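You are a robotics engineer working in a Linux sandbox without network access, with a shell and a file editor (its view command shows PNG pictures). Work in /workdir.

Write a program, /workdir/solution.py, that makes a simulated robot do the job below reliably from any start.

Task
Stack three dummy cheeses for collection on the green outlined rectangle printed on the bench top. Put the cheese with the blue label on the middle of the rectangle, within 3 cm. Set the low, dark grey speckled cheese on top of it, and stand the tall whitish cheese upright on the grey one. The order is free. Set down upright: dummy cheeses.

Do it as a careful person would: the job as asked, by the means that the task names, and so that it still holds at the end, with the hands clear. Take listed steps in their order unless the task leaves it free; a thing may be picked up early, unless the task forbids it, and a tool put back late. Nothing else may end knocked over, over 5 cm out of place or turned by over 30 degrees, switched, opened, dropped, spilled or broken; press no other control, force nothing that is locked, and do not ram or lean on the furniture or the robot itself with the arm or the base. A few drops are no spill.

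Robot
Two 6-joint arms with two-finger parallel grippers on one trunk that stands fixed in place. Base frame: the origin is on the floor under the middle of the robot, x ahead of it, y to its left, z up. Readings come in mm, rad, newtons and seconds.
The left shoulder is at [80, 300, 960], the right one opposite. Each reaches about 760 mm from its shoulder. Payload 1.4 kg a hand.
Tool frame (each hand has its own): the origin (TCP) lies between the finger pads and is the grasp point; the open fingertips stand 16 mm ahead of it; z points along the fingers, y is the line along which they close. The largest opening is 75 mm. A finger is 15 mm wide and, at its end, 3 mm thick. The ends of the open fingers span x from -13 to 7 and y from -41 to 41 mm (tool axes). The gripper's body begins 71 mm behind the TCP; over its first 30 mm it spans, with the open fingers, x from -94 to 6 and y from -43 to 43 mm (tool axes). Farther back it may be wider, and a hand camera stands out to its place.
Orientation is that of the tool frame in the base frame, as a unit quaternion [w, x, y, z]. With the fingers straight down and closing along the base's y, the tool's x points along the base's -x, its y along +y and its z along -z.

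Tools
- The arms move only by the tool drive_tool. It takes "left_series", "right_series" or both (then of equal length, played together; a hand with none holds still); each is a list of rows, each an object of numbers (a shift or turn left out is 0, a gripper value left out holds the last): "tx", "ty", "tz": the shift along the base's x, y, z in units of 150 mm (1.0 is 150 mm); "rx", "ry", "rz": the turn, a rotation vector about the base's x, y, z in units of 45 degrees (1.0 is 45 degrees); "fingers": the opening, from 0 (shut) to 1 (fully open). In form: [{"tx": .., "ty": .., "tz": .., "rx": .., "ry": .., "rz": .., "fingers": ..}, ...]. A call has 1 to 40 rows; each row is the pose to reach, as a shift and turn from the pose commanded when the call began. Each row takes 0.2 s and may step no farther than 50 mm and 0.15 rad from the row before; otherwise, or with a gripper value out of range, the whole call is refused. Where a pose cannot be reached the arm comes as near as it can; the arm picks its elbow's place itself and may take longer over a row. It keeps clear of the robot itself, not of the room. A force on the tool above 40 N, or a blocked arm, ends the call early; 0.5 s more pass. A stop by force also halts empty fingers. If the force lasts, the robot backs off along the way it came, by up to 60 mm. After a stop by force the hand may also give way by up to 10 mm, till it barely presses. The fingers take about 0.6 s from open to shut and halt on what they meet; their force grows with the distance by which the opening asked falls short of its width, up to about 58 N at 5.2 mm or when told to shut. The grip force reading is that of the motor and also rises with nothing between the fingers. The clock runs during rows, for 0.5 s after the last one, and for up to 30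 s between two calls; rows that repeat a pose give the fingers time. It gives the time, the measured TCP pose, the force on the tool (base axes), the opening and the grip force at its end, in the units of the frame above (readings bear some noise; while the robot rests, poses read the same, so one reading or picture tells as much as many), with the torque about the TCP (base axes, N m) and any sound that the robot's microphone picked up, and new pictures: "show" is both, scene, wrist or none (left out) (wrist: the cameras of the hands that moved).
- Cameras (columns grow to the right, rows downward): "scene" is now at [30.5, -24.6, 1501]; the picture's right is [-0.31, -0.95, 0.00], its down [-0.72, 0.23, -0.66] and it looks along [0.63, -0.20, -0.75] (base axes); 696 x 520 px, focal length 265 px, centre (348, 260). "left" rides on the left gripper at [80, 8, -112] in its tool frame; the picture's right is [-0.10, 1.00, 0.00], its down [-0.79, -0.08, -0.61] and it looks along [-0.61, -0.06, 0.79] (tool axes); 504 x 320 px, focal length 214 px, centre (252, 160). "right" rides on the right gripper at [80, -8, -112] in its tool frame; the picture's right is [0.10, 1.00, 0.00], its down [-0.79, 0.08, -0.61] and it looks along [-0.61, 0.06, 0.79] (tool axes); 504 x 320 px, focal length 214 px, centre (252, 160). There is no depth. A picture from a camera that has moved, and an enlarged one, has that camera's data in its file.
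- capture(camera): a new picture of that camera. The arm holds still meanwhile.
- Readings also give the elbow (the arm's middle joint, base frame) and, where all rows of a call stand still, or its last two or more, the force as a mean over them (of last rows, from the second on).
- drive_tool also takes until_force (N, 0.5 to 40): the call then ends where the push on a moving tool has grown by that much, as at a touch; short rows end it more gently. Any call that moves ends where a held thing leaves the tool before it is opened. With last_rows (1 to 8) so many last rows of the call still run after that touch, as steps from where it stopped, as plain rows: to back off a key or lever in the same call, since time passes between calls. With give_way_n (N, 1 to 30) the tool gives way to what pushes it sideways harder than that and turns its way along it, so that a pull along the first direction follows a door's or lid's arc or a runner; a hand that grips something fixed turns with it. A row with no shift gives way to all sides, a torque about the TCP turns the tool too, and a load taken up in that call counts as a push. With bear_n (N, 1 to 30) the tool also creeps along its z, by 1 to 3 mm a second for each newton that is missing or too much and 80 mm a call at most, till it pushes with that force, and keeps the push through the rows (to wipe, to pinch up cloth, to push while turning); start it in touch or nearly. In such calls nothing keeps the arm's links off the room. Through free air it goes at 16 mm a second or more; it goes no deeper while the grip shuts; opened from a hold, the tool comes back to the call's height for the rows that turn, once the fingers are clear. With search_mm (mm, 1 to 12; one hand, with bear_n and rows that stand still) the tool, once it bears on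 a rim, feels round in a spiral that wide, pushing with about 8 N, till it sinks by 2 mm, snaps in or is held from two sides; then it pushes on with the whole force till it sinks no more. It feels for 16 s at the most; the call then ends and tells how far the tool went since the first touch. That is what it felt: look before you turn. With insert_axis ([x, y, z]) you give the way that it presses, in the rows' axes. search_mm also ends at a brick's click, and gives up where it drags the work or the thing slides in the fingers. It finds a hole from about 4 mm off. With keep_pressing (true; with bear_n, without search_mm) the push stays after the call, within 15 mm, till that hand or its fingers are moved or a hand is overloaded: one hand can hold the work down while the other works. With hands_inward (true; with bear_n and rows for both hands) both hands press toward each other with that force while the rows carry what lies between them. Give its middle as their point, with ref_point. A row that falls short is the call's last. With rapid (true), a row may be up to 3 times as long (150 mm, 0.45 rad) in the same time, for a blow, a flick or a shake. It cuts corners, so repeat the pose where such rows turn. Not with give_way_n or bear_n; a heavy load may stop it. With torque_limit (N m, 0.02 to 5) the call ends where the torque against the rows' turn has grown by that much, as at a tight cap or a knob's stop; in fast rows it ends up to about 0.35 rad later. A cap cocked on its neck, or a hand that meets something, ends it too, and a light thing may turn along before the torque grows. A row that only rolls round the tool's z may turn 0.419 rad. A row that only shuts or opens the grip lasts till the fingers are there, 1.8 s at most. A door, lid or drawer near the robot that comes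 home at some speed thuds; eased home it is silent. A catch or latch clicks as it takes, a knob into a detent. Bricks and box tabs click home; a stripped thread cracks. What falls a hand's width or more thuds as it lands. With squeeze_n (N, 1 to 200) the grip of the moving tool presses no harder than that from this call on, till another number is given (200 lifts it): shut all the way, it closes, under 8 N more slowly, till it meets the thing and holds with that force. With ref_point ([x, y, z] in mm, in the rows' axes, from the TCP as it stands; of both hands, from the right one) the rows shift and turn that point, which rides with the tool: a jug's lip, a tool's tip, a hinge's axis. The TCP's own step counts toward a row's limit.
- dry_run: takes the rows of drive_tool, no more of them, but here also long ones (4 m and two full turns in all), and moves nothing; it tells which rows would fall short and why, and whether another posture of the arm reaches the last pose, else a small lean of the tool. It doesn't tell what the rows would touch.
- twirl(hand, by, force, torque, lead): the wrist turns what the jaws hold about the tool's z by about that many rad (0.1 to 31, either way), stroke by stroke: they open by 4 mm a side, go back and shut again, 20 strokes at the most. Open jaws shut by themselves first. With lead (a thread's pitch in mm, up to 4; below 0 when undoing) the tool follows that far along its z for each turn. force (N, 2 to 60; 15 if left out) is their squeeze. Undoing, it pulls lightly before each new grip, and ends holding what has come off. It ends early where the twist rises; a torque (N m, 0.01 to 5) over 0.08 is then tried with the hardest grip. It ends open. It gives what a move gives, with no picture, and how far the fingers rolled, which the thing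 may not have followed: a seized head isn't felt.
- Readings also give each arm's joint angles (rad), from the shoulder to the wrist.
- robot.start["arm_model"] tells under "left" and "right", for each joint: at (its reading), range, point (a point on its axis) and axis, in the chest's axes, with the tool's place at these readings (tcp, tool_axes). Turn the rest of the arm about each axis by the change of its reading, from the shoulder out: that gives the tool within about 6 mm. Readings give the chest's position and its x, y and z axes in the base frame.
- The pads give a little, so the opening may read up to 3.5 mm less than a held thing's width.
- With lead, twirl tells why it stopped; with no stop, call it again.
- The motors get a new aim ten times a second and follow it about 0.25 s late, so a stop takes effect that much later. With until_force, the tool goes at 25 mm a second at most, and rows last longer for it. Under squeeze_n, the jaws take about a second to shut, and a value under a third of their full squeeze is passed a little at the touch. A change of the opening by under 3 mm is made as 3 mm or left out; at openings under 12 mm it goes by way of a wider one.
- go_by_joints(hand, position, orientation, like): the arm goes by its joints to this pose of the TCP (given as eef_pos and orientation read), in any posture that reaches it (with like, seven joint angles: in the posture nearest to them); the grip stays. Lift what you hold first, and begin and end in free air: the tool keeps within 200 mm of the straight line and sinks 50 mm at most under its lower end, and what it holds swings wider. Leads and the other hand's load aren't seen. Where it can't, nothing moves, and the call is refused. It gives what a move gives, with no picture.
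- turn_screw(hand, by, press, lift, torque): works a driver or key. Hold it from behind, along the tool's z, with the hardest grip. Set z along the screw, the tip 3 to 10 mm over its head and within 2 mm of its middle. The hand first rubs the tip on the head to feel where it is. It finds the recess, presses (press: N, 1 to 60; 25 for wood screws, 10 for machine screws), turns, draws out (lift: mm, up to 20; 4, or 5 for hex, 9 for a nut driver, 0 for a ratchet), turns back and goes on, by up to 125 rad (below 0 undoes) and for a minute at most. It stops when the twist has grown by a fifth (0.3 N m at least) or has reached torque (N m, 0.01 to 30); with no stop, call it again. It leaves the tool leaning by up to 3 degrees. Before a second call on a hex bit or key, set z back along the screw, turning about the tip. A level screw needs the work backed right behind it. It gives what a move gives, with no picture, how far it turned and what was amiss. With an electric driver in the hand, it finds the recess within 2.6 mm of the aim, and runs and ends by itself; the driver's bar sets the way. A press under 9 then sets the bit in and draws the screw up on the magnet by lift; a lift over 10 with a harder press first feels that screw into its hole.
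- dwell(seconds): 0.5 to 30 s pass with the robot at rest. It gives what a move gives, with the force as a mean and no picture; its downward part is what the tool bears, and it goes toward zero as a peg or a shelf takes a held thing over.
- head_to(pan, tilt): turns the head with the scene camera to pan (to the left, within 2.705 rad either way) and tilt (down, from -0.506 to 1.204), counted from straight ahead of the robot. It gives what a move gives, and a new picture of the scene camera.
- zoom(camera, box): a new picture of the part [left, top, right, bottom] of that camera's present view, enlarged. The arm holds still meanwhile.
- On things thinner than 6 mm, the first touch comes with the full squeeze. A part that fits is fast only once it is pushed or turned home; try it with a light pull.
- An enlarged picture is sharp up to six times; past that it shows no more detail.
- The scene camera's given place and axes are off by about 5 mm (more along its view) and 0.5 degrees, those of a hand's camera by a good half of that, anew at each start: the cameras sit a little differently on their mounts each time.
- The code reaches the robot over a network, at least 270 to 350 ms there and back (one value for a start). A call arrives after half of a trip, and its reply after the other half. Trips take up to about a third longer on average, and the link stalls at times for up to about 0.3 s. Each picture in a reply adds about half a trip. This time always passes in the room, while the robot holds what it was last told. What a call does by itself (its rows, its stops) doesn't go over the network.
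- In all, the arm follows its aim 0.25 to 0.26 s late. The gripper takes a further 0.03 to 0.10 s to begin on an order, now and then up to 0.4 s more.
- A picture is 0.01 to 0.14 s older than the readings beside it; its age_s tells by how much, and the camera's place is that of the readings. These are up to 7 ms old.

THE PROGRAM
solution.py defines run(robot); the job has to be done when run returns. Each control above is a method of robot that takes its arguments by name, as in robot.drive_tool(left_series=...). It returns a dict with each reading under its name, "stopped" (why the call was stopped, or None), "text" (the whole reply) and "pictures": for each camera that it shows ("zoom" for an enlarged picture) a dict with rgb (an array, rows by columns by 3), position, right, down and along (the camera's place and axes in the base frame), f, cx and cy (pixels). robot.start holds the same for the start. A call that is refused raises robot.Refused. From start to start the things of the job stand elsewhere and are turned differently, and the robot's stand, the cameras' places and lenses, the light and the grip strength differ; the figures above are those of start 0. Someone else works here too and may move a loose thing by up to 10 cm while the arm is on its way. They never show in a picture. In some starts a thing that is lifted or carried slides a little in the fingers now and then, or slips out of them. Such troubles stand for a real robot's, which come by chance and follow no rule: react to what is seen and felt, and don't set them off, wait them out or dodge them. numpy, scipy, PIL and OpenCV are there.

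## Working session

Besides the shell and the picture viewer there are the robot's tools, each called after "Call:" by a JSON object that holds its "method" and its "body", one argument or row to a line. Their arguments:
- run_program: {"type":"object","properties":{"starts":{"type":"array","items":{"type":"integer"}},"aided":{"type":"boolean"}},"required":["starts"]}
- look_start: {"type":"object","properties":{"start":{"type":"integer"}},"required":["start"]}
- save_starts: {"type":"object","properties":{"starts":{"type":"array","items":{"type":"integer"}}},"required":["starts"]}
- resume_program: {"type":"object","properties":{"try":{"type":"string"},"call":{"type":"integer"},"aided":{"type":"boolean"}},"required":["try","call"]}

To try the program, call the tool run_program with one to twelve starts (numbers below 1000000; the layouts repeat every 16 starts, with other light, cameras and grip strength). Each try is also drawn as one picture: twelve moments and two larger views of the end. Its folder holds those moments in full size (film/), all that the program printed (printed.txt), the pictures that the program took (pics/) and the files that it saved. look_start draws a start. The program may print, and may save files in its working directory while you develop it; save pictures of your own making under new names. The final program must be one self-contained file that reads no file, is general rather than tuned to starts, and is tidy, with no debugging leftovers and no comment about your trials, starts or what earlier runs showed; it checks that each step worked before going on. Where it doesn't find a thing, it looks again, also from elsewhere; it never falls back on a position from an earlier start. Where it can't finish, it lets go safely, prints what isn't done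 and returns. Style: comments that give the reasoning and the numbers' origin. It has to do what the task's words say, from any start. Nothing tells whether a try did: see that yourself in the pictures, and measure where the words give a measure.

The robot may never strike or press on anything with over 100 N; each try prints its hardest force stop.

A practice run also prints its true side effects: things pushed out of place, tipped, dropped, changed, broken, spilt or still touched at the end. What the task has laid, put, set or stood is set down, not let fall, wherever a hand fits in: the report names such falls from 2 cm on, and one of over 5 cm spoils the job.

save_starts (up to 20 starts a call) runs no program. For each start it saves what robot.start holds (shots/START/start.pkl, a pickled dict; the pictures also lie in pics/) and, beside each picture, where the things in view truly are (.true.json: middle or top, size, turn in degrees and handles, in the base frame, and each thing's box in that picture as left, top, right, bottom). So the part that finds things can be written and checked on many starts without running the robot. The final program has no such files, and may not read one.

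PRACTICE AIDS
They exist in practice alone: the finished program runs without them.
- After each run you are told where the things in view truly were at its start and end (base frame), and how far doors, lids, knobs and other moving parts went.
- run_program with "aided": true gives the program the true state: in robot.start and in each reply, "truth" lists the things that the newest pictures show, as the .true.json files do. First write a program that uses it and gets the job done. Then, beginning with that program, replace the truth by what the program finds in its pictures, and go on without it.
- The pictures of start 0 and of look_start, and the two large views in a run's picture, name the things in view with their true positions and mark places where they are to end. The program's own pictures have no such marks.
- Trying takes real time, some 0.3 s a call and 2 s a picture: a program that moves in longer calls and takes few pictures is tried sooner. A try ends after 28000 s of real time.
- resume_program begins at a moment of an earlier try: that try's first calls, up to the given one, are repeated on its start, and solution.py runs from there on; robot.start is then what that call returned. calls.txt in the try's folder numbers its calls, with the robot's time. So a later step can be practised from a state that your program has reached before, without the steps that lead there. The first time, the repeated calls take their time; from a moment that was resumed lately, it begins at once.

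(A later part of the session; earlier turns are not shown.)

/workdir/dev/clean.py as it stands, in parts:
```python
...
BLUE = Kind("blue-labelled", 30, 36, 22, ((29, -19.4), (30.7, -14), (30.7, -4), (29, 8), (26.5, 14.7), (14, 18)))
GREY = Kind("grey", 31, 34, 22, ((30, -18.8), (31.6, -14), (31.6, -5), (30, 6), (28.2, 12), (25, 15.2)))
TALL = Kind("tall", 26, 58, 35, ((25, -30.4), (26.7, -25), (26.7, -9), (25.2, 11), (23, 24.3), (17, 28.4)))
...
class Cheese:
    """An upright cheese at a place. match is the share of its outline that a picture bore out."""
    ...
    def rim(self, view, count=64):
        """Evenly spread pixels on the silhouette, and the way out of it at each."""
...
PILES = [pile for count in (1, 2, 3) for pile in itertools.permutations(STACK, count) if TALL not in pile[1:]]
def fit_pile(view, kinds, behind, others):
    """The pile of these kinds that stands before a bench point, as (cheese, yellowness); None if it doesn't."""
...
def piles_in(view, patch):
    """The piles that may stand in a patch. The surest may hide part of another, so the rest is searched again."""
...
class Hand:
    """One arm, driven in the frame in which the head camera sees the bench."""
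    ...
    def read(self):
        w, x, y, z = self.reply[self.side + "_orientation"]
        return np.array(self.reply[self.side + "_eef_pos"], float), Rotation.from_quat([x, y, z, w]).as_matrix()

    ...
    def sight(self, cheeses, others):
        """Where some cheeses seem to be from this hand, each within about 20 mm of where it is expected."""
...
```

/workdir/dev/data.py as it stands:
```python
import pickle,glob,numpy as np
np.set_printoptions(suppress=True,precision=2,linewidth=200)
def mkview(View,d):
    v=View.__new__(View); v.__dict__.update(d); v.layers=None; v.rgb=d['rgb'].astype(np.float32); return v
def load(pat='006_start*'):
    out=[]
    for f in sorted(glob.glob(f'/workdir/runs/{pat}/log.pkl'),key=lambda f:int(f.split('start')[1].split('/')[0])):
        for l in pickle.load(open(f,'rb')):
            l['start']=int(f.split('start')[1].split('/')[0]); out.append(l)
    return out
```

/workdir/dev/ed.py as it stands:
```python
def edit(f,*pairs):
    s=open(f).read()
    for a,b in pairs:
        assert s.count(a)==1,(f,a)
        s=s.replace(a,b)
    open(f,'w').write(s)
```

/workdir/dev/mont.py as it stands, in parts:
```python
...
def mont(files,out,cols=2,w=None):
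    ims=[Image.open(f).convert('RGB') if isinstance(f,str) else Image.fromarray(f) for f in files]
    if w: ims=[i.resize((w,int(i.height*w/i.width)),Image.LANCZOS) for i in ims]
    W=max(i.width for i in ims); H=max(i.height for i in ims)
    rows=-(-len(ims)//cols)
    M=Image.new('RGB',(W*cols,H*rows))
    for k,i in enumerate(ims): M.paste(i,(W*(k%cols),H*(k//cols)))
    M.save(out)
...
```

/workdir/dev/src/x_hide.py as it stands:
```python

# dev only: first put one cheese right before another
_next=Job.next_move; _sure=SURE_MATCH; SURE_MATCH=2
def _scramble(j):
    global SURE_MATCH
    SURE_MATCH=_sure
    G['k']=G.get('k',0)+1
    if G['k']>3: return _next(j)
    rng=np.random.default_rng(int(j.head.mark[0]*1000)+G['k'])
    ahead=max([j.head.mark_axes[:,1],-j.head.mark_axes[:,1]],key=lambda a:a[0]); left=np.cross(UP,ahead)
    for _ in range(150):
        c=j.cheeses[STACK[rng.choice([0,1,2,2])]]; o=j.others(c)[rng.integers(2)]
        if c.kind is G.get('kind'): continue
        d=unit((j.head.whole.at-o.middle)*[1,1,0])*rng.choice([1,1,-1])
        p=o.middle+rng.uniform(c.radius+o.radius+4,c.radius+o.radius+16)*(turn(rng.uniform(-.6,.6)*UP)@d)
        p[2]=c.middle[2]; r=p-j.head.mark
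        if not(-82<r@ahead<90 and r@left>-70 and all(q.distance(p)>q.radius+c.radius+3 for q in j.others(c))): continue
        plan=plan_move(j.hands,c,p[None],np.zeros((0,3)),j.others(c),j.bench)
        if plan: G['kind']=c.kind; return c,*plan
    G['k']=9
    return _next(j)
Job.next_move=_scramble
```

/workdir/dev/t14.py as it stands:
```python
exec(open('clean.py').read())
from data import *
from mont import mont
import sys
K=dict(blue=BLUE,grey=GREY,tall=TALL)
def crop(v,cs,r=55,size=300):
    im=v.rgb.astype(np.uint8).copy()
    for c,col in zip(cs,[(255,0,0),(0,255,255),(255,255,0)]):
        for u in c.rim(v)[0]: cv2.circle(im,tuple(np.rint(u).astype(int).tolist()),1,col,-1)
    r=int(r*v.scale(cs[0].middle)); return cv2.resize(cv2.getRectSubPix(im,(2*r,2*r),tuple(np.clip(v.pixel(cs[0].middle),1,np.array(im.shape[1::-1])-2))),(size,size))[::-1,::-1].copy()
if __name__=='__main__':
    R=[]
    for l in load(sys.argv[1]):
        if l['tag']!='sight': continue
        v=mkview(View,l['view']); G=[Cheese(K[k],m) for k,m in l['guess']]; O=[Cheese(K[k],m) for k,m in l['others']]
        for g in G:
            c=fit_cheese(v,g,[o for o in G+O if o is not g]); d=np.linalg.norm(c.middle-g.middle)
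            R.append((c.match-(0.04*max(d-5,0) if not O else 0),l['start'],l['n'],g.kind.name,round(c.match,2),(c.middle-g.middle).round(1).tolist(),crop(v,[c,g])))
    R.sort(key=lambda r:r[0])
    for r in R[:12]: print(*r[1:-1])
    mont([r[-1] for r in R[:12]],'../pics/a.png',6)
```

Call:
{"method": "run_program", "body": {
  "starts": [48,49,50,51,52,53,54,62],
  "aided": true
}}

```text
start 48: the program crashed; ended at 35 s after 21 calls; force stops 0; side effects: none; picture: runs/017_start48/film.png
truly, at the start (base frame, mm): blue-labelled dummy cheese middle [538.0, 8.0, 948.0], turned -4.0 degrees; green pick-up mark top [515.0, -115.0, 930.0], turned -90.0 degrees; ash grey dummy cheese middle [443.0, 36.0, 947.0], turned -85.0 degrees; tall white dummy cheese middle [500.0, 140.0, 959.0], turned -90.0 degrees; top right drawer middle [579.0, 55.0, 798.0], slid to 0.0 (shut 0.0, open 380.0); reject tray middle [750.0, -100.0, 955.0], turned -90.0 degrees; undersized dummy cheese middle [750.0, -60.0, 947.0], turned -90.0 degrees; second right drawer middle [579.0, 55.0, 649.0], slid to 0.0 (shut 0.0, open 380.0)
truly, at the end (base frame, mm): blue-labelled dummy cheese middle [538.0, 8.0, 948.0], turned -4.0 degrees; green pick-up mark top [515.0, -115.0, 930.0], turned -90.0 degrees; ash grey dummy cheese middle [443.0, 36.0, 947.0], turned -85.0 degrees; tall white dummy cheese middle [500.0, 140.0, 959.0], turned -90.0 degrees; round dummy cheese middle [760.0, 185.0, 954.0], turned -90.0 degrees; pass tray middle [750.0, 140.0, 955.0], turned -90.0 degrees; reject tray middle [750.0, -100.0, 955.0], turned -90.0 degrees; undersized dummy cheese middle [750.0, -60.0, 947.0], turned -90.0 degrees; top right drawer middle [579.0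, 55.0, 798.0], slid to 0.0 (shut 0.0, open 380.0); wire rack middle [785.0, 520.0, 936.0], turned -89.0 degrees; flat orange dummy cheese middle [850.0, 300.0, 944.0], turned -90.0 degrees
truly, parts that move: top right drawer slides from 0 (shut) to 380 (open) mm: 0 at the start, 0 to 0 on the way, 0 at the end; second right drawer slides from 0 (shut) to 380 (open) mm: 0 at the start, 0 to 0 on the way, 0 at the end
Traceback (most recent call last):
  File "solution.py", line 1249, in run
    try: _run(G['r'])
         ~~~~^^^^^^^^
  File "solution.py", line 1186, in run
    job.do()
    ~~~~~~^^
  File "solution.py", line 998, in do
    self.survey()
    ~~~~~~~~~~~^^
  File "solution.py", line 1224, in g
    o=f(s,*a,**k)
  File "solution.py", line 1030, in survey
    found = self.head.cheeses()
  File "solution.py", line 960, in cheeses
    piles += [pile for behind in patch for kinds in PILES if (pile := fit_pile(view, kinds, behind))]
                                                                      ~~~~~~~~^^^^^^^^^^^^^^^^^^^^^
TypeError: fit_pile() missing 1 required positional argument: 'others'

start 49: the program crashed; ended at 35 s after 21 calls; force stops 0; side effects: none; picture: runs/017_start49/film.png
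truly, at the start (base frame, mm): blue-labelled dummy cheese middle [575.0, -26.0, 948.0], turned -42.0 degrees; green pick-up mark top [615.0, -115.0, 930.0], turned -90.0 degrees; ash grey dummy cheese middle [545.0, 60.0, 947.0], turned -90.0 degrees; tall white dummy cheese middle [579.0, 165.0, 959.0], turned -109.0 degrees; top right drawer middle [679.0, 55.0, 798.0], slid to 0.0 (shut 0.0, open 380.0); second right drawer middle [679.0, 55.0, 649.0], slid to 0.0 (shut 0.0, open 380.0)
truly, at the end (base frame, mm): blue-labelled dummy cheese middle [575.0, -26.0, 948.0], turned -42.0 degrees; green pick-up mark top [615.0, -115.0, 930.0], turned -90.0 degrees; ash grey dummy cheese middle [545.0, 60.0, 947.0], turned -90.0 degrees; tall white dummy cheese middle [579.0, 165.0, 959.0], turned -109.0 degrees; round dummy cheese middle [860.0, 185.0, 954.0], turned -90.0 degrees; top right drawer middle [679.0, 55.0, 798.0], slid to 0.0 (shut 0.0, open 380.0); pass tray middle [850.0, 140.0, 955.0], turned -90.0 degrees
truly, parts that move: top right drawer slides from 0 (shut) to 380 (open) mm: 0 at the start, 0 to 0 on the way, 0 at the end; second right drawer slides from 0 (shut) to 380 (open) mm: 0 at the start, 0 to 0 on the way, 0 at the end
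Traceback (most recent call last):
  File "solution.py", line 1249, in run
    try: _run(G['r'])
         ~~~~^^^^^^^^
  File "solution.py", line 1186, in run
    job.do()
    ~~~~~~^^
  File "solution.py", line 998, in do
    self.survey()
    ~~~~~~~~~~~^^
  File "solution.py", line 1224, in g
    o=f(s,*a,**k)
  File "solution.py", line 1030, in survey
    found = self.head.cheeses()
  File "solution.py", line 960, in cheeses
    piles += [pile for behind in patch for kinds in PILES if (pile := fit_pile(view, kinds, behind))]
                                                                      ~~~~~~~~^^^^^^^^^^^^^^^^^^^^^
TypeError: fit_pile() missing 1 required positional argument: 'others'

start 50: the program crashed; ended at 32 s after 21 calls; force stops 0; side effects: none; picture: runs/017_start50/film.png
truly, at the start (base frame, mm): blue-labelled dummy cheese middle [598.0, -17.0, 948.0], turned -167.0 degrees; green pick-up mark top [565.0, -165.0, 930.0], turned -90.0 degrees; ash grey dummy cheese middle [483.0, 4.0, 947.0], turned -45.0 degrees; tall white dummy cheese middle [537.0, 108.0, 959.0], turned -57.0 degrees; top right drawer middle [629.0, 5.0, 798.0], slid to 0.0 (shut 0.0, open 380.0)
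truly, at the end (base frame, mm): blue-labelled dummy cheese middle [598.0, -17.0, 948.0], turned -167.0 degrees; green pick-up mark top [565.0, -165.0, 930.0], turned -90.0 degrees; ash grey dummy cheese middle [483.0, 4.0, 947.0], turned -45.0 degrees; tall white dummy cheese middle [537.0, 108.0, 959.0], turned -57.0 degrees; reject tray middle [800.0, -150.0, 955.0], turned -90.0 degrees; round dummy cheese middle [810.0, 135.0, 954.0], turned -90.0 degrees; undersized dummy cheese middle [800.0, -110.0, 947.0], turned -90.0 degrees; pass tray middle [800.0, 90.0, 955.0], turned -90.0 degrees; wire rack middle [835.0, 470.0, 936.0], turned -89.0 degrees
truly, parts that move: top right drawer slides from 0 (shut) to 380 (open) mm: 0 at the start, 0 to 0 on the way, 0 at the end
Traceback (most recent call last):
  File "solution.py", line 1249, in run
    try: _run(G['r'])
         ~~~~^^^^^^^^
  File "solution.py", line 1186, in run
    job.do()
    ~~~~~~^^
  File "solution.py", line 998, in do
    self.survey()
    ~~~~~~~~~~~^^
  File "solution.py", line 1224, in g
    o=f(s,*a,**k)
  File "solution.py", line 1030, in survey
    found = self.head.cheeses()
  File "solution.py", line 960, in cheeses
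    piles += [pile for behind in patch for kinds in PILES if (pile := fit_pile(view, kinds, behind))]
                                                                      ~~~~~~~~^^^^^^^^^^^^^^^^^^^^^
TypeError: fit_pile() missing 1 required positional argument: 'others'

start 51: the program crashed; ended at 34 s after 21 calls; force stops 0; side effects: none; picture: runs/017_start51/film.png
truly, at the start (base frame, mm): blue-labelled dummy cheese middle [577.0, -30.0, 948.0], turned -161.0 degrees; green pick-up mark top [565.0, -165.0, 930.0], turned -90.0 degrees; ash grey dummy cheese middle [484.0, -20.0, 947.0], turned 163.0 degrees; tall white dummy cheese middle [534.0, 106.0, 959.0], turned -69.0 degrees; top right drawer middle [629.0, 5.0, 798.0], slid to 0.0 (shut 0.0, open 380.0)
truly, at the end (base frame, mm): blue-labelled dummy cheese middle [577.0, -30.0, 948.0], turned -161.0 degrees; green pick-up mark top [565.0, -165.0, 930.0], turned -90.0 degrees; ash grey dummy cheese middle [484.0, -20.0, 947.0], turned 163.0 degrees; tall white dummy cheese middle [534.0, 106.0, 959.0], turned -69.0 degrees; reject tray middle [800.0, -150.0, 955.0], turned -90.0 degrees; round dummy cheese middle [810.0, 135.0, 954.0], turned -90.0 degrees; undersized dummy cheese middle [800.0, -110.0, 947.0], turned -90.0 degrees; pass tray middle [800.0, 90.0, 955.0], turned -90.0 degrees; wire rack middle [835.0, 470.0, 936.0], turned -89.0 degrees; top right drawer middle [629.0, 5.0, 798.0], slid to 0.0 (shut 0.0, open 380.0)
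truly, parts that move: top right drawer slides from 0 (shut) to 380 (open) mm: 0 at the start, 0 to 0 on the way, 0 at the end
Traceback (most recent call last):
  File "solution.py", line 1249, in run
    try: _run(G['r'])
         ~~~~^^^^^^^^
  File "solution.py", line 1186, in run
    job.do()
    ~~~~~~^^
  File "solution.py", line 998, in do
    self.survey()
    ~~~~~~~~~~~^^
  File "solution.py", line 1224, in g
    o=f(s,*a,**k)
  File "solution.py", line 1030, in survey
    found = self.head.cheeses()
  File "solution.py", line 960, in cheeses
    piles += [pile for behind in patch for kinds in PILES if (pile := fit_pile(view, kinds, behind))]
                                                                      ~~~~~~~~^^^^^^^^^^^^^^^^^^^^^
TypeError: fit_pile() missing 1 required positional argument: 'others'

start 52: the program crashed; ended at 34 s after 21 calls; force stops 0; side effects: none; picture: runs/017_start52/film.png
truly, at the start (base frame, mm): blue-labelled dummy cheese middle [579.0, 113.0, 948.0], turned 90.0 degrees; green pick-up mark top [565.0, -65.0, 930.0], turned -90.0 degrees; ash grey dummy cheese middle [495.0, 110.0, 947.0], turned -90.0 degrees; tall white dummy cheese middle [528.0, 223.0, 959.0], turned -161.0 degrees; top right drawer middle [629.0, 105.0, 798.0], slid to 0.0 (shut 0.0, open 380.0); second right drawer middle [629.0, 105.0, 649.0], slid to 0.0 (shut 0.0, open 380.0)
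truly, at the end (base frame, mm): blue-labelled dummy cheese middle [579.0, 113.0, 948.0], turned 90.0 degrees; green pick-up mark top [565.0, -65.0, 930.0], turned -90.0 degrees; ash grey dummy cheese middle [495.0, 110.0, 947.0], turned -90.0 degrees; tall white dummy cheese middle [528.0, 223.0, 959.0], turned -161.0 degrees; round dummy cheese middle [810.0, 235.0, 954.0], turned -90.0 degrees; top right drawer middle [629.0, 105.0, 798.0], slid to 0.0 (shut 0.0, open 380.0); pass tray middle [800.0, 190.0, 955.0], turned -90.0 degrees
truly, parts that move: top right drawer slides from 0 (shut) to 380 (open) mm: 0 at the start, 0 to 0 on the way, 0 at the end; second right drawer slides from 0 (shut) to 380 (open) mm: 0 at the start, 0 to 0 on the way, 0 at the end
Traceback (most recent call last):
  File "solution.py", line 1249, in run
    try: _run(G['r'])
         ~~~~^^^^^^^^
  File "solution.py", line 1186, in run
    job.do()
    ~~~~~~^^
  File "solution.py", line 998, in do
    self.survey()
    ~~~~~~~~~~~^^
  File "solution.py", line 1224, in g
    o=f(s,*a,**k)
  File "solution.py", line 1030, in survey
    found = self.head.cheeses()
  File "solution.py", line 960, in cheeses
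    piles += [pile for behind in patch for kinds in PILES if (pile := fit_pile(view, kinds, behind))]
                                                                      ~~~~~~~~^^^^^^^^^^^^^^^^^^^^^
TypeError: fit_pile() missing 1 required positional argument: 'others'

start 53: the program crashed; ended at 34 s after 21 calls; force stops 0; side effects: none; picture: runs/017_start53/film.png
truly, at the start (base frame, mm): blue-labelled dummy cheese middle [600.0, 69.0, 948.0], turned -90.0 degrees; green pick-up mark top [565.0, -65.0, 930.0], turned -90.0 degrees; ash grey dummy cheese middle [479.0, 78.0, 947.0], turned -75.0 degrees; tall white dummy cheese middle [550.0, 190.0, 959.0], turned -90.0 degrees; top right drawer middle [629.0, 105.0, 798.0], slid to 0.0 (shut 0.0, open 380.0); second right drawer middle [629.0, 105.0, 649.0], slid to 0.0 (shut 0.0, open 380.0)
truly, at the end (base frame, mm): blue-labelled dummy cheese middle [600.0, 69.0, 948.0], turned -90.0 degrees; green pick-up mark top [565.0, -65.0, 930.0], turned -90.0 degrees; ash grey dummy cheese middle [479.0, 78.0, 947.0], turned -75.0 degrees; tall white dummy cheese middle [550.0, 190.0, 959.0], turned -90.0 degrees; round dummy cheese middle [810.0, 235.0, 954.0], turned -90.0 degrees; pass tray middle [800.0, 190.0, 955.0], turned -90.0 degrees; top right drawer middle [629.0, 105.0, 798.0], slid to 0.0 (shut 0.0, open 380.0); reject tray middle [800.0, -50.0, 955.0], turned -90.0 degrees
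truly, parts that move: top right drawer slides from 0 (shut) to 380 (open) mm: 0 at the start, 0 to 0 on the way, 0 at the end; second right drawer slides from 0 (shut) to 380 (open) mm: 0 at the start, 0 to 0 on the way, 0 at the end
Traceback (most recent call last):
  File "solution.py", line 1249, in run
    try: _run(G['r'])
         ~~~~^^^^^^^^
  File "solution.py", line 1186, in run
    job.do()
    ~~~~~~^^
  File "solution.py", line 998, in do
    self.survey()
    ~~~~~~~~~~~^^
  File "solution.py", line 1224, in g
    o=f(s,*a,**k)
  File "solution.py", line 1030, in survey
    found = self.head.cheeses()
  File "solution.py", line 960, in cheeses
    piles += [pile for behind in patch for kinds in PILES if (pile := fit_pile(view, kinds, behind))]
                                                                      ~~~~~~~~^^^^^^^^^^^^^^^^^^^^^
TypeError: fit_pile() missing 1 required positional argument: 'others'

start 54: the program crashed; ended at 33 s after 21 calls; force stops 0; side effects: none; picture: runs/017_start54/film.png
truly, at the start (base frame, mm): blue-labelled dummy cheese middle [511.0, -110.0, 948.0], turned 13.0 degrees; green pick-up mark top [565.0, -165.0, 930.0], turned -90.0 degrees; ash grey dummy cheese middle [532.0, 0.0, 947.0], turned -18.0 degrees; tall white dummy cheese middle [550.0, 90.0, 959.0], turned -90.0 degrees; top right drawer middle [629.0, 5.0, 798.0], slid to 0.0 (shut 0.0, open 380.0)
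truly, at the end (base frame, mm): blue-labelled dummy cheese middle [511.0, -110.0, 948.0], turned 13.0 degrees; green pick-up mark top [565.0, -165.0, 930.0], turned -90.0 degrees; ash grey dummy cheese middle [532.0, 0.0, 947.0], turned -18.0 degrees; tall white dummy cheese middle [550.0, 90.0, 959.0], turned -90.0 degrees; reject tray middle [800.0, -150.0, 955.0], turned -90.0 degrees; round dummy cheese middle [810.0, 135.0, 954.0], turned -90.0 degrees; undersized dummy cheese middle [800.0, -110.0, 947.0], turned -90.0 degrees; pass tray middle [800.0, 90.0, 955.0], turned -90.0 degrees; wire rack middle [835.0, 470.0, 936.0], turned -89.0 degrees; top right drawer middle [629.0, 5.0, 798.0], slid to 0.0 (shut 0.0, open 380.0)
truly, parts that move: top right drawer slides from 0 (shut) to 380 (open) mm: 0 at the start, 0 to 0 on the way, 0 at the end
Traceback (most recent call last):
  File "solution.py", line 1249, in run
    try: _run(G['r'])
         ~~~~^^^^^^^^
  File "solution.py", line 1186, in run
    job.do()
    ~~~~~~^^
  File "solution.py", line 998, in do
    self.survey()
    ~~~~~~~~~~~^^
  File "solution.py", line 1224, in g
    o=f(s,*a,**k)
  File "solution.py", line 1030, in survey
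    found = self.head.cheeses()
  File "solution.py", line 960, in cheeses
    piles += [pile for behind in patch for kinds in PILES if (pile := fit_pile(view, kinds, behind))]
                                                                      ~~~~~~~~^^^^^^^^^^^^^^^^^^^^^
TypeError: fit_pile() missing 1 required positional argument: 'others'

start 62: the program crashed; ended at 36 s after 21 calls; force stops 0; side effects: none; picture: runs/017_start62/film.png
truly, at the start (base frame, mm): blue-labelled dummy cheese middle [538.0, -76.0, 948.0], turned -159.0 degrees; green pick-up mark top [424.0, -163.0, 930.0], turned -135.0 degrees; ash grey dummy cheese middle [472.0, 4.0, 947.0], turned 63.0 degrees; tall white dummy cheese middle [594.0, 28.0, 959.0], turned -135.0 degrees; reject tray middle [601.0, -318.0, 955.0], turned -135.0 degrees; undersized dummy cheese middle [629.0, -290.0, 947.0], turned -135.0 degrees; top right drawer middle [590.0, -88.0, 798.0], slid to 0.0 (shut 0.0, open 380.0)
truly, at the end (base frame, mm): blue-labelled dummy cheese middle [538.0, -76.0, 948.0], turned -159.0 degrees; green pick-up mark top [424.0, -163.0, 930.0], turned -135.0 degrees; ash grey dummy cheese middle [472.0, 4.0, 947.0], turned 63.0 degrees; tall white dummy cheese middle [594.0, 28.0, 959.0], turned -135.0 degrees; reject tray middle [601.0, -318.0, 955.0], turned -135.0 degrees; undersized dummy cheese middle [629.0, -290.0, 947.0], turned -135.0 degrees; pass tray middle [771.0, -149.0, 955.0], turned -135.0 degrees; top right drawer middle [590.0, -88.0, 798.0], slid to 0.0 (shut 0.0, open 380.0); round dummy cheese middle [810.0, -124.0, 954.0], turned -135.0 degrees; emergency stop middle [772.0, -567.0, 1023.0], slid to 0.0 (shut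 0.0, open 7.0)
truly, parts that move: top right drawer slides from 0 (shut) to 380 (open) mm: 0 at the start, 0 to 0 on the way, 0 at the end; emergency stop slides from 0 (shut) to 7 (open) mm: 0 at the start, 0 to 0 on the way, 0 at the end; scan button slides from 0 (shut) to 4 (open) mm: -0 at the start, -0 to -0 on the way, -0 at the end
Traceback (most recent call last):
  File "solution.py", line 1249, in run
    try: _run(G['r'])
         ~~~~^^^^^^^^
  File "solution.py", line 1186, in run
    job.do()
    ~~~~~~^^
  File "solution.py", line 998, in do
    self.survey()
    ~~~~~~~~~~~^^
  File "solution.py", line 1224, in g
    o=f(s,*a,**k)
  File "solution.py", line 1030, in survey
    found = self.head.cheeses()
  File "solution.py", line 960, in cheeses
    piles += [pile for behind in patch for kinds in PILES if (pile := fit_pile(view, kinds, behind))]
                                                                      ~~~~~~~~^^^^^^^^^^^^^^^^^^^^^
TypeError: fit_pile() missing 1 required positional argument: 'others'
```

```bash
cd /workdir/dev; python3 - <<'E'
from ed import edit
edit('src/e_job.py',("piles += [pile for behind in patch for kinds in PILES if (pile := fit_pile(view, kinds, behind))]","piles += piles_in(view, patch)"))
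E
./mk.sh dev x_hide.py; export OMP_NUM_THREADS=1 OPENBLAS_NUM_THREADS=1; time python3 t21.py clean.py '015_start3[15]' 2>&1 | grep -v "false pile" | cut -c1-220 | tail
```

```text
1272 /workdir/solution.py
FAIL /workdir/runs/015_start31/log.pkl 85
48 match [0.39 0.42 0.49 0.57] err [0.69 1.96 3.22 3.39]
[(0.39, '015_start35', 62, 'grey'), (0.44, '015_start35', 20, 'grey'), (0.48, '015_start31', 179, 'grey'), (0.49, '015_start31', 204, 'grey'), (0.5, '015_start31', 46, 'grey'), (0.5, '015_start31', 20, 'grey')]
[(3.4, '015_start31', 231, 'grey'), (3.0, '015_start35', 226, 'grey'), (2.0, '015_start31', 231, 'tall'), (1.9, '015_start35', 198, 'grey')]
real	0m48.279s
user	1m14.653s
sys	0m0.448s
```

Call:
{"method": "run_program", "body": {
  "starts": [48,49,50,52,53,54,62],
  "aided": true
}}

```text
start 48: the program ran to its end; ended at 382 s after 217 calls; force stops 0; side effects: none; picture: runs/018_start48/film.png
truly, at the start (base frame, mm): blue-labelled dummy cheese middle [538.0, 8.0, 948.0], turned -4.0 degrees; green pick-up mark top [515.0, -115.0, 930.0], turned -90.0 degrees; ash grey dummy cheese middle [443.0, 36.0, 947.0], turned -85.0 degrees; tall white dummy cheese middle [500.0, 140.0, 959.0], turned -90.0 degrees; top right drawer middle [579.0, 55.0, 798.0], slid to 0.0 (shut 0.0, open 380.0); reject tray middle [750.0, -100.0, 955.0], turned -90.0 degrees; undersized dummy cheese middle [750.0, -60.0, 947.0], turned -90.0 degrees; second right drawer middle [579.0, 55.0, 649.0], slid to 0.0 (shut 0.0, open 380.0)
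truly, at the end (base frame, mm): blue-labelled dummy cheese middle [514.0, -117.0, 948.0], turned 14.0 degrees; green pick-up mark top [515.0, -115.0, 930.0], turned -90.0 degrees; ash grey dummy cheese middle [513.0, -120.0, 983.0], turned -78.0 degrees; tall white dummy cheese middle [516.0, -118.0, 1029.0], turned -113.0 degrees; round dummy cheese middle [760.0, 185.0, 954.0], turned -90.0 degrees; reject tray middle [750.0, -100.0, 955.0], turned -90.0 degrees; pass tray middle [750.0, 140.0, 955.0], turned -90.0 degrees; undersized dummy cheese middle [750.0, -60.0, 947.0], turned -90.0 degrees; top right drawer middle [579.0, 55.0, 798.0], slid to 0.0 (shut 0.0, open 380.0); wire rack middle [785.0, 520.0, 936.0], turned -89.0 degrees; flat orange dummy cheese middle [850.0, 300.0, 944.0], turned -90.0 degrees
truly, parts that move: top right drawer slides from 0 (shut) to 380 (open) mm: 0 at the start, 0 to 0 on the way, 0 at the end; second right drawer slides from 0 (shut) to 380 (open) mm: 0 at the start, 0 to 0 on the way, 0 at the end

start 49: the program ran to its end; ended at 381 s after 181 calls; force stops 0; side effects: none; picture: runs/018_start49/film.png
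truly, at the start (base frame, mm): blue-labelled dummy cheese middle [575.0, -26.0, 948.0], turned -42.0 degrees; green pick-up mark top [615.0, -115.0, 930.0], turned -90.0 degrees; ash grey dummy cheese middle [545.0, 60.0, 947.0], turned -90.0 degrees; tall white dummy cheese middle [579.0, 165.0, 959.0], turned -109.0 degrees; top right drawer middle [679.0, 55.0, 798.0], slid to 0.0 (shut 0.0, open 380.0); second right drawer middle [679.0, 55.0, 649.0], slid to 0.0 (shut 0.0, open 380.0)
truly, at the end (base frame, mm): blue-labelled dummy cheese middle [634.0, 166.0, 948.0], turned -14.0 degrees; green pick-up mark top [615.0, -115.0, 930.0], turned -90.0 degrees; ash grey dummy cheese middle [545.0, 60.0, 947.0], turned -90.0 degrees; tall white dummy cheese middle [565.0, 138.0, 959.0], turned -73.0 degrees; round dummy cheese middle [860.0, 185.0, 954.0], turned -90.0 degrees; top right drawer middle [679.0, 55.0, 798.0], slid to 0.0 (shut 0.0, open 380.0); pass tray middle [850.0, 140.0, 955.0], turned -90.0 degrees
truly, parts that move: top right drawer slides from 0 (shut) to 380 (open) mm: 0 at the start, 0 to 0 on the way, 0 at the end; second right drawer slides from 0 (shut) to 380 (open) mm: 0 at the start, 0 to 0 on the way, 0 at the end
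Looking again, because the blue-labelled cheese is not where it was.
Looking again, because the blue-labelled cheese is not where it was.
Looking again, because the blue-labelled cheese is not where it was.
Looking again, because the blue-labelled cheese is not where it was.
Looking again, because the blue-labelled cheese is not where it was.
Looking again, because the blue-labelled cheese is not where it was.
Looking again, because the blue-labelled cheese is not where it was.
Looking again, because the blue-labelled cheese is not where it was.
Looking again, because the blue-labelled cheese is not where it was.
Looking again, because the blue-labelled cheese is not where it was.
Looking again, because the blue-labelled cheese is not where it was.
Looking again, because the blue-labelled cheese is not where it was.
Not done, because too many moves went wrong. Not seen in place: the blue-labelled, the grey, the tall cheese.

start 50: the program ran to its end; ended at 415 s after 265 calls; force stops 0; side effects: none; picture: runs/018_start50/film.png
truly, at the start (base frame, mm): blue-labelled dummy cheese middle [598.0, -17.0, 948.0], turned -167.0 degrees; green pick-up mark top [565.0, -165.0, 930.0], turned -90.0 degrees; ash grey dummy cheese middle [483.0, 4.0, 947.0], turned -45.0 degrees; tall white dummy cheese middle [537.0, 108.0, 959.0], turned -57.0 degrees; top right drawer middle [629.0, 5.0, 798.0], slid to 0.0 (shut 0.0, open 380.0)
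truly, at the end (base frame, mm): blue-labelled dummy cheese middle [565.0, -166.0, 948.0], turned -167.0 degrees; green pick-up mark top [565.0, -165.0, 930.0], turned -90.0 degrees; ash grey dummy cheese middle [566.0, -166.0, 983.0], turned -60.0 degrees; tall white dummy cheese middle [564.0, -168.0, 1029.0], turned -66.0 degrees; reject tray middle [800.0, -150.0, 955.0], turned -90.0 degrees; round dummy cheese middle [810.0, 135.0, 954.0], turned -90.0 degrees; undersized dummy cheese middle [800.0, -110.0, 947.0], turned -90.0 degrees; pass tray middle [800.0, 90.0, 955.0], turned -90.0 degrees; wire rack middle [835.0, 470.0, 936.0], turned -89.0 degrees
truly, parts that move: top right drawer slides from 0 (shut) to 380 (open) mm: 0 at the start, 0 to 0 on the way, 0 at the end; second right drawer slides from 0 (shut) to 380 (open) mm: 0 at the start, 0 to 0 on the way, 0 at the end
Looking again, because the tall cheese is not where it was.

start 52: the program ran to its end; ended at 377 s after 204 calls; force stops 0; side effects: none; picture: runs/018_start52/film.png
truly, at the start (base frame, mm): blue-labelled dummy cheese middle [579.0, 113.0, 948.0], turned 90.0 degrees; green pick-up mark top [565.0, -65.0, 930.0], turned -90.0 degrees; ash grey dummy cheese middle [495.0, 110.0, 947.0], turned -90.0 degrees; tall white dummy cheese middle [528.0, 223.0, 959.0], turned -161.0 degrees; top right drawer middle [629.0, 105.0, 798.0], slid to 0.0 (shut 0.0, open 380.0); second right drawer middle [629.0, 105.0, 649.0], slid to 0.0 (shut 0.0, open 380.0)
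truly, at the end (base frame, mm): blue-labelled dummy cheese middle [626.0, 252.0, 948.0], turned 133.0 degrees; green pick-up mark top [565.0, -65.0, 930.0], turned -90.0 degrees; ash grey dummy cheese middle [646.0, 107.0, 947.0], turned -71.0 degrees; tall white dummy cheese middle [559.0, 259.0, 959.0], turned 157.0 degrees; round dummy cheese middle [810.0, 235.0, 954.0], turned -90.0 degrees; top right drawer middle [629.0, 105.0, 798.0], slid to 0.0 (shut 0.0, open 380.0); pass tray middle [800.0, 190.0, 955.0], turned -90.0 degrees
truly, parts that move: top right drawer slides from 0 (shut) to 380 (open) mm: 0 at the start, 0 to 0 on the way, 0 at the end; second right drawer slides from 0 (shut) to 380 (open) mm: 0 at the start, 0 to 0 on the way, 0 at the end
Looking again, because the blue-labelled cheese is not where it was.
Looking again, because the blue-labelled cheese is not where it was.
Looking again, because the blue-labelled cheese is not where it was.
Looking again, because the blue-labelled cheese is not where it was.
Looking again, because the blue-labelled cheese is not where it was.
Looking again, because the blue-labelled cheese is not where it was.
Looking again, because the blue-labelled cheese is not where it was.
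Looking again, because the blue-labelled cheese is not where it was.
Looking again, because the blue-labelled cheese is not where it was.
Looking again, because the blue-labelled cheese is not where it was.
Looking again, because the blue-labelled cheese is not where it was.
Not done, because too many moves went wrong. Not seen in place: the blue-labelled, the grey, the tall cheese.

start 53: the program ran to its end; ended at 501 s after 253 calls; force stops 0; side effects: none; picture: runs/018_start53/film.png
truly, at the start (base frame, mm): blue-labelled dummy cheese middle [600.0, 69.0, 948.0], turned -90.0 degrees; green pick-up mark top [565.0, -65.0, 930.0], turned -90.0 degrees; ash grey dummy cheese middle [479.0, 78.0, 947.0], turned -75.0 degrees; tall white dummy cheese middle [550.0, 190.0, 959.0], turned -90.0 degrees; top right drawer middle [629.0, 105.0, 798.0], slid to 0.0 (shut 0.0, open 380.0); second right drawer middle [629.0, 105.0, 649.0], slid to 0.0 (shut 0.0, open 380.0)
truly, at the end (base frame, mm): blue-labelled dummy cheese middle [600.0, 69.0, 948.0], turned -90.0 degrees; green pick-up mark top [565.0, -65.0, 930.0], turned -90.0 degrees; ash grey dummy cheese middle [479.0, 78.0, 947.0], turned -75.0 degrees; tall white dummy cheese middle [544.0, 97.0, 959.0], turned -83.0 degrees; round dummy cheese middle [810.0, 235.0, 954.0], turned -90.0 degrees; pass tray middle [800.0, 190.0, 955.0], turned -90.0 degrees; top right drawer middle [629.0, 105.0, 798.0], slid to 0.0 (shut 0.0, open 380.0); reject tray middle [800.0, -50.0, 955.0], turned -90.0 degrees
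truly, parts that move: top right drawer slides from 0 (shut) to 380 (open) mm: 0 at the start, 0 to 0 on the way, 0 at the end; second right drawer slides from 0 (shut) to 380 (open) mm: 0 at the start, 0 to 0 on the way, 0 at the end
Looking again, because the blue-labelled cheese is not where it was.
Looking again, because the blue-labelled cheese is not where it was.
Looking again, because the blue-labelled cheese is not where it was.
Looking again, because the blue-labelled cheese is not where it was.
Looking again, because the blue-labelled cheese is not where it was.
Looking again, because the blue-labelled cheese is not where it was.
Looking again, because the blue-labelled cheese is not where it was.
Looking again, because the blue-labelled cheese is not where it was.
Looking again, because the blue-labelled cheese is not where it was.
Looking again, because the blue-labelled cheese is not where it was.
Looking again, because the blue-labelled cheese is not where it was.
Looking again, because the blue-labelled cheese is not where it was.
Not done, because too many moves went wrong. Not seen in place: the blue-labelled, the grey, the tall cheese.

start 54: the program ran to its end; ended at 450 s after 260 calls; force stops 0; side effects: none; picture: runs/018_start54/film.png
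truly, at the start (base frame, mm): blue-labelled dummy cheese middle [511.0, -110.0, 948.0], turned 13.0 degrees; green pick-up mark top [565.0, -165.0, 930.0], turned -90.0 degrees; ash grey dummy cheese middle [532.0, 0.0, 947.0], turned -18.0 degrees; tall white dummy cheese middle [550.0, 90.0, 959.0], turned -90.0 degrees; top right drawer middle [629.0, 5.0, 798.0], slid to 0.0 (shut 0.0, open 380.0)
truly, at the end (base frame, mm): blue-labelled dummy cheese middle [564.0, -160.0, 948.0], turned 7.0 degrees; green pick-up mark top [565.0, -165.0, 930.0], turned -90.0 degrees; ash grey dummy cheese middle [562.0, -160.0, 983.0], turned -64.0 degrees; tall white dummy cheese middle [564.0, -161.0, 1029.0], turned -113.0 degrees; reject tray middle [800.0, -150.0, 955.0], turned -90.0 degrees; round dummy cheese middle [810.0, 135.0, 954.0], turned -90.0 degrees; undersized dummy cheese middle [800.0, -110.0, 947.0], turned -90.0 degrees; pass tray middle [800.0, 90.0, 955.0], turned -90.0 degrees; wire rack middle [835.0, 470.0, 936.0], turned -89.0 degrees; top right drawer middle [629.0, 5.0, 798.0], slid to 0.0 (shut 0.0, open 380.0)
truly, parts that move: top right drawer slides from 0 (shut) to 380 (open) mm: 0 at the start, 0 to 0 on the way, 0 at the end; second right drawer slides from 0 (shut) to 380 (open) mm: 0 at the start, 0 to 0 on the way, 0 at the end; main switch turns from 0 (shut) to 90 (open) degrees: 90 at the start, 90 to 90 on the way, 90 at the end; cell lamp switch turns from 0 (shut) to 90 (open) degrees: 90 at the start, 90 to 90 on the way, 90 at the end

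start 62: the program ran to its end; ended at 400 s after 177 calls; force stops 0; side effects: none; picture: runs/018_start62/film.png
truly, at the start (base frame, mm): blue-labelled dummy cheese middle [538.0, -76.0, 948.0], turned -159.0 degrees; green pick-up mark top [424.0, -163.0, 930.0], turned -135.0 degrees; ash grey dummy cheese middle [472.0, 4.0, 947.0], turned 63.0 degrees; tall white dummy cheese middle [594.0, 28.0, 959.0], turned -135.0 degrees; reject tray middle [601.0, -318.0, 955.0], turned -135.0 degrees; undersized dummy cheese middle [629.0, -290.0, 947.0], turned -135.0 degrees; top right drawer middle [590.0, -88.0, 798.0], slid to 0.0 (shut 0.0, open 380.0)
truly, at the end (base frame, mm): blue-labelled dummy cheese middle [478.0, -109.0, 948.0], turned -157.0 degrees; green pick-up mark top [424.0, -163.0, 930.0], turned -135.0 degrees; ash grey dummy cheese middle [460.0, -4.0, 947.0], turned 59.0 degrees; tall white dummy cheese middle [422.0, -71.0, 959.0], turned -154.0 degrees; reject tray middle [601.0, -318.0, 955.0], turned -135.0 degrees; undersized dummy cheese middle [629.0, -290.0, 947.0], turned -135.0 degrees; pass tray middle [771.0, -149.0, 955.0], turned -135.0 degrees; top right drawer middle [590.0, -88.0, 798.0], slid to 0.0 (shut 0.0, open 380.0); round dummy cheese middle [810.0, -124.0, 954.0], turned -135.0 degrees; emergency stop middle [772.0, -567.0, 1023.0], slid to 0.0 (shut 0.0, open 7.0)
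truly, parts that move: top right drawer slides from 0 (shut) to 380 (open) mm: 0 at the start, 0 to 0 on the way, 0 at the end; emergency stop slides from 0 (shut) to 7 (open) mm: 0 at the start, 0 to 0 on the way, 0 at the end; scan button slides from 0 (shut) to 4 (open) mm: -0 at the start, -0 to -0 on the way, -0 at the end; second right drawer slides from 0 (shut) to 380 (open) mm: 0 at the start, 0 to 0 on the way, 0 at the end
Looking again, because the blue-labelled cheese is not where it was.
Looking again, because a move was stopped in row 4 (right hand): the held thing left the tool.
Looking again, because the blue-labelled cheese is not where it was.
Looking again, because the blue-labelled cheese is not where it was.
Looking again, because the blue-labelled cheese is not where it was.
Looking again, because the blue-labelled cheese is not where it was.
Looking again, because the blue-labelled cheese is not where it was.
Looking again, because the blue-labelled cheese is not where it was.
Looking again, because the blue-labelled cheese is not where it was.
Looking again, because the blue-labelled cheese is not where it was.
Looking again, because the blue-labelled cheese is not where it was.
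Looking again, because the blue-labelled cheese is not where it was.
Looking again, because the blue-labelled cheese is not where it was.
Not done, because too many moves went wrong. Not seen in place: the blue-labelled, the grey, the tall cheese.
```

```bash
cd /workdir/dev; for s in 49 52 53 62; do echo "== $s"; grep "SURVEY\|MOVE\|sight" ../runs/018_start$s/notes.txt | tail -5 | head -4 | sed 's/  */ /g; s/\[ /[/g; s/ \]/]/g; s/ t0//g' | cut -c1-220; done; cat t16.py
```

```text
== 49
169 sight blue q0.00 vs guess [-0.1 -1. 0.] vs true [3.9 -0. -0.1] vs tcp [36.5 -2.2 -33.2] tilt 0
174 SURVEY 102 grey [-71.7 174.9 17.] q0.47 err[-0.3 0.5 0.]| tall [-52.6 254. 29.] q0.49 err[-0.5 1.4 0.]| blue [16.9 282.7 18.] q0.63 err[0.2 1.6 0.]|
174 MOVE blue left [630.5 171.1 956.] [17.3 52.] [553.3 -72.1 956.] [-37. 52.] reach [46.1 33.5]
176 sight blue q0.23 vs guess [-12.3 -2.6 18.3] vs true [-11.7 -1.1 18.3] vs tcp [67.9 -3.6 -51.2] tilt 0
== 52
193 SURVEY 97 grey [81.3 172.2 17.] q0.48 err[-0.1 0.4 0.]| tall [-5.6 325.6 29.] q0.51 err[-0.5 1.6 0.]| blue [62.5 318. 18.] q0.58 err[0.7 1.2 0.]|
193 MOVE blue left [637.3 249. 942.8] [-5. 48.] [574.7 -69.1 942.8] [-35.6 48.] reach [80.3 29.7]
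195 sight blue q0.84 vs guess [-28.9 4.3 11.3] vs true [-28.3 5.6 11.3] vs tcp [47.1 4. -65.5] tilt 0
198 sight blue q0.74 vs guess [-13.3 3.4 14.] vs true [-32.1 8.7 21.2] vs tcp [23.7 3.7 -17.] tilt 0
== 53
244 SURVEY 175 blue [33.9 134.8 18.] q0.38 err[-0.5 0.6 0.]| grey [-86.8 142.5 17.] q0.38 err[-0.2 -0.1 0.]| tall [-22. 162. 29.] q0.50 err[-0.3 0.1 0.]|
244 MOVE blue left [590.2 74. 956.9] [-33.1 48.] [556.3 -60.8 956.9] [-26. 48.] reach [60.2 24.2]
246 sight blue q0.76 vs guess [-14.9 -1.8 9.8] vs true [-15.7 -1.6 9.8] vs tcp [62.9 -4.5 -64.5] tilt 0
249 sight blue q0.21 vs guess [-1.9 -1.6 12.8] vs true [-12.2 -3.6 20.3] vs tcp [32.2 -0.8 -22.3] tilt 0
== 62
168 SURVEY 114 tall [-1.9 91.9 29.] q0.53 err[-0.1 -0.1 0.]| grey [35.9 158.4 17.] q0.51 err[-0.4 -0.6 0.]| blue [53.7 53.3 18.] q0.62 err[-0.4 -0.6 0.]|
168 MOVE blue right [484.5 -114.6 948.3] [-26.4 34.] [430.8 -167.9 948.3] [49.6 34.] reach [83.1 125.1]
170 sight blue q0.70 vs guess [-9.8 7.3 -4.6] vs true [-9.8 6.6 -4.6] vs tcp [45.6 9. -90.9] tilt 0
173 sight blue q0.40 vs guess [-16.6 11.1 21.6] vs true [-25.1 17.8 16.1] vs tcp [10.2 10. -20.3] tilt 0
exec(open('t14.py').read().split("if __name__")[0])
ims=[]
for l in pickle.load(open(f'../runs/{sys.argv[1]}/log.pkl','rb')):
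    if l['tag']!='sight' or str(l['n']) not in sys.argv[2:]: continue
    v=mkview(View,l['view']); G=[Cheese(K[k],m) for k,m in l['guess']]; O=[Cheese(K[k],m) for k,m in l['others']]
    starts = grid((-9, 0, 9), (-9, 0, 9)) @ v.axes[:2]; found=[]
    for c in G:
        rest=found+G[len(found)+1:]+O
        found.append(max((fit_cheese(v,c.moved(s),rest) for s in starts),key=lambda s:s.match))
    im=v.rgb.astype(np.uint8).copy()
    for c,col in zip(found,[(255,0,0),(0,255,255)]):
        for u in c.rim(v)[0]: cv2.circle(im,tuple(np.rint(u).astype(int).tolist()),1,col,-1)
    ims.append(im[::-1,::-1].copy())
mont(ims,'../pics/a.png',3)
```

```bash
cd /workdir/dev; cat > t31.py <<'E'
import sys
exec(open('clean.py').read())
from data import *
K=dict(blue=BLUE,grey=GREY,tall=TALL)
ims=[]
for a in sys.argv[1:]:
  run,*ns=a.split(':')
  for l in pickle.load(open(f'../runs/{run}/log.pkl','rb')):
    if l['tag']!='sight' or str(l['n']) not in ns: continue
    v=mkview(View,l['view']); G=[Cheese(K[k],m) for k,m in l['guess']]; O=[Cheese(K[k],m) for k,m in l['others']]
    h=Hand.__new__(Hand); h.look=lambda p:v
    found=h.sight(G,O)
    im=v.rgb.astype(np.uint8).copy()
    for c,col in [(c,(255,0,0)) for c in found]+[(c,(0,255,0)) for c in G]+[(c,(0,0,255)) for c in O]:
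        for u in c.rim(v)[0]: cv2.circle(im,tuple(np.rint(np.clip(u,-999,2999)).astype(int).tolist()),2,col,-1)
    ims.append(im[::-1,::-1].copy())
mont(ims,'../pics/a.png',3)
E
python3 t31.py 018_start49:169:176 018_start52:195:198 018_start53:246:249 018_start62:170:173
```

```text
Traceback (most recent call last):
  File "/workdir/dev/t31.py", line 17, in <module>
    mont(ims,'../pics/a.png',3)
    ^^^^
NameError: name 'mont' is not defined
```

```bash
cd /workdir/dev; sed -i "s#^mont(ims.*#ims+=[ims[0]*0]*(-len(ims)%3); cv2.imwrite('../pics/a.png',np.vstack([np.hstack(ims[i:i+3]) for i in range(0,len(ims),3)])[...,::-1])#" t31.py; python3 t31.py 018_start49:169:176 018_start52:195:198 018_start53:246:249 018_start62:170:173
```

```text
(no output)
```

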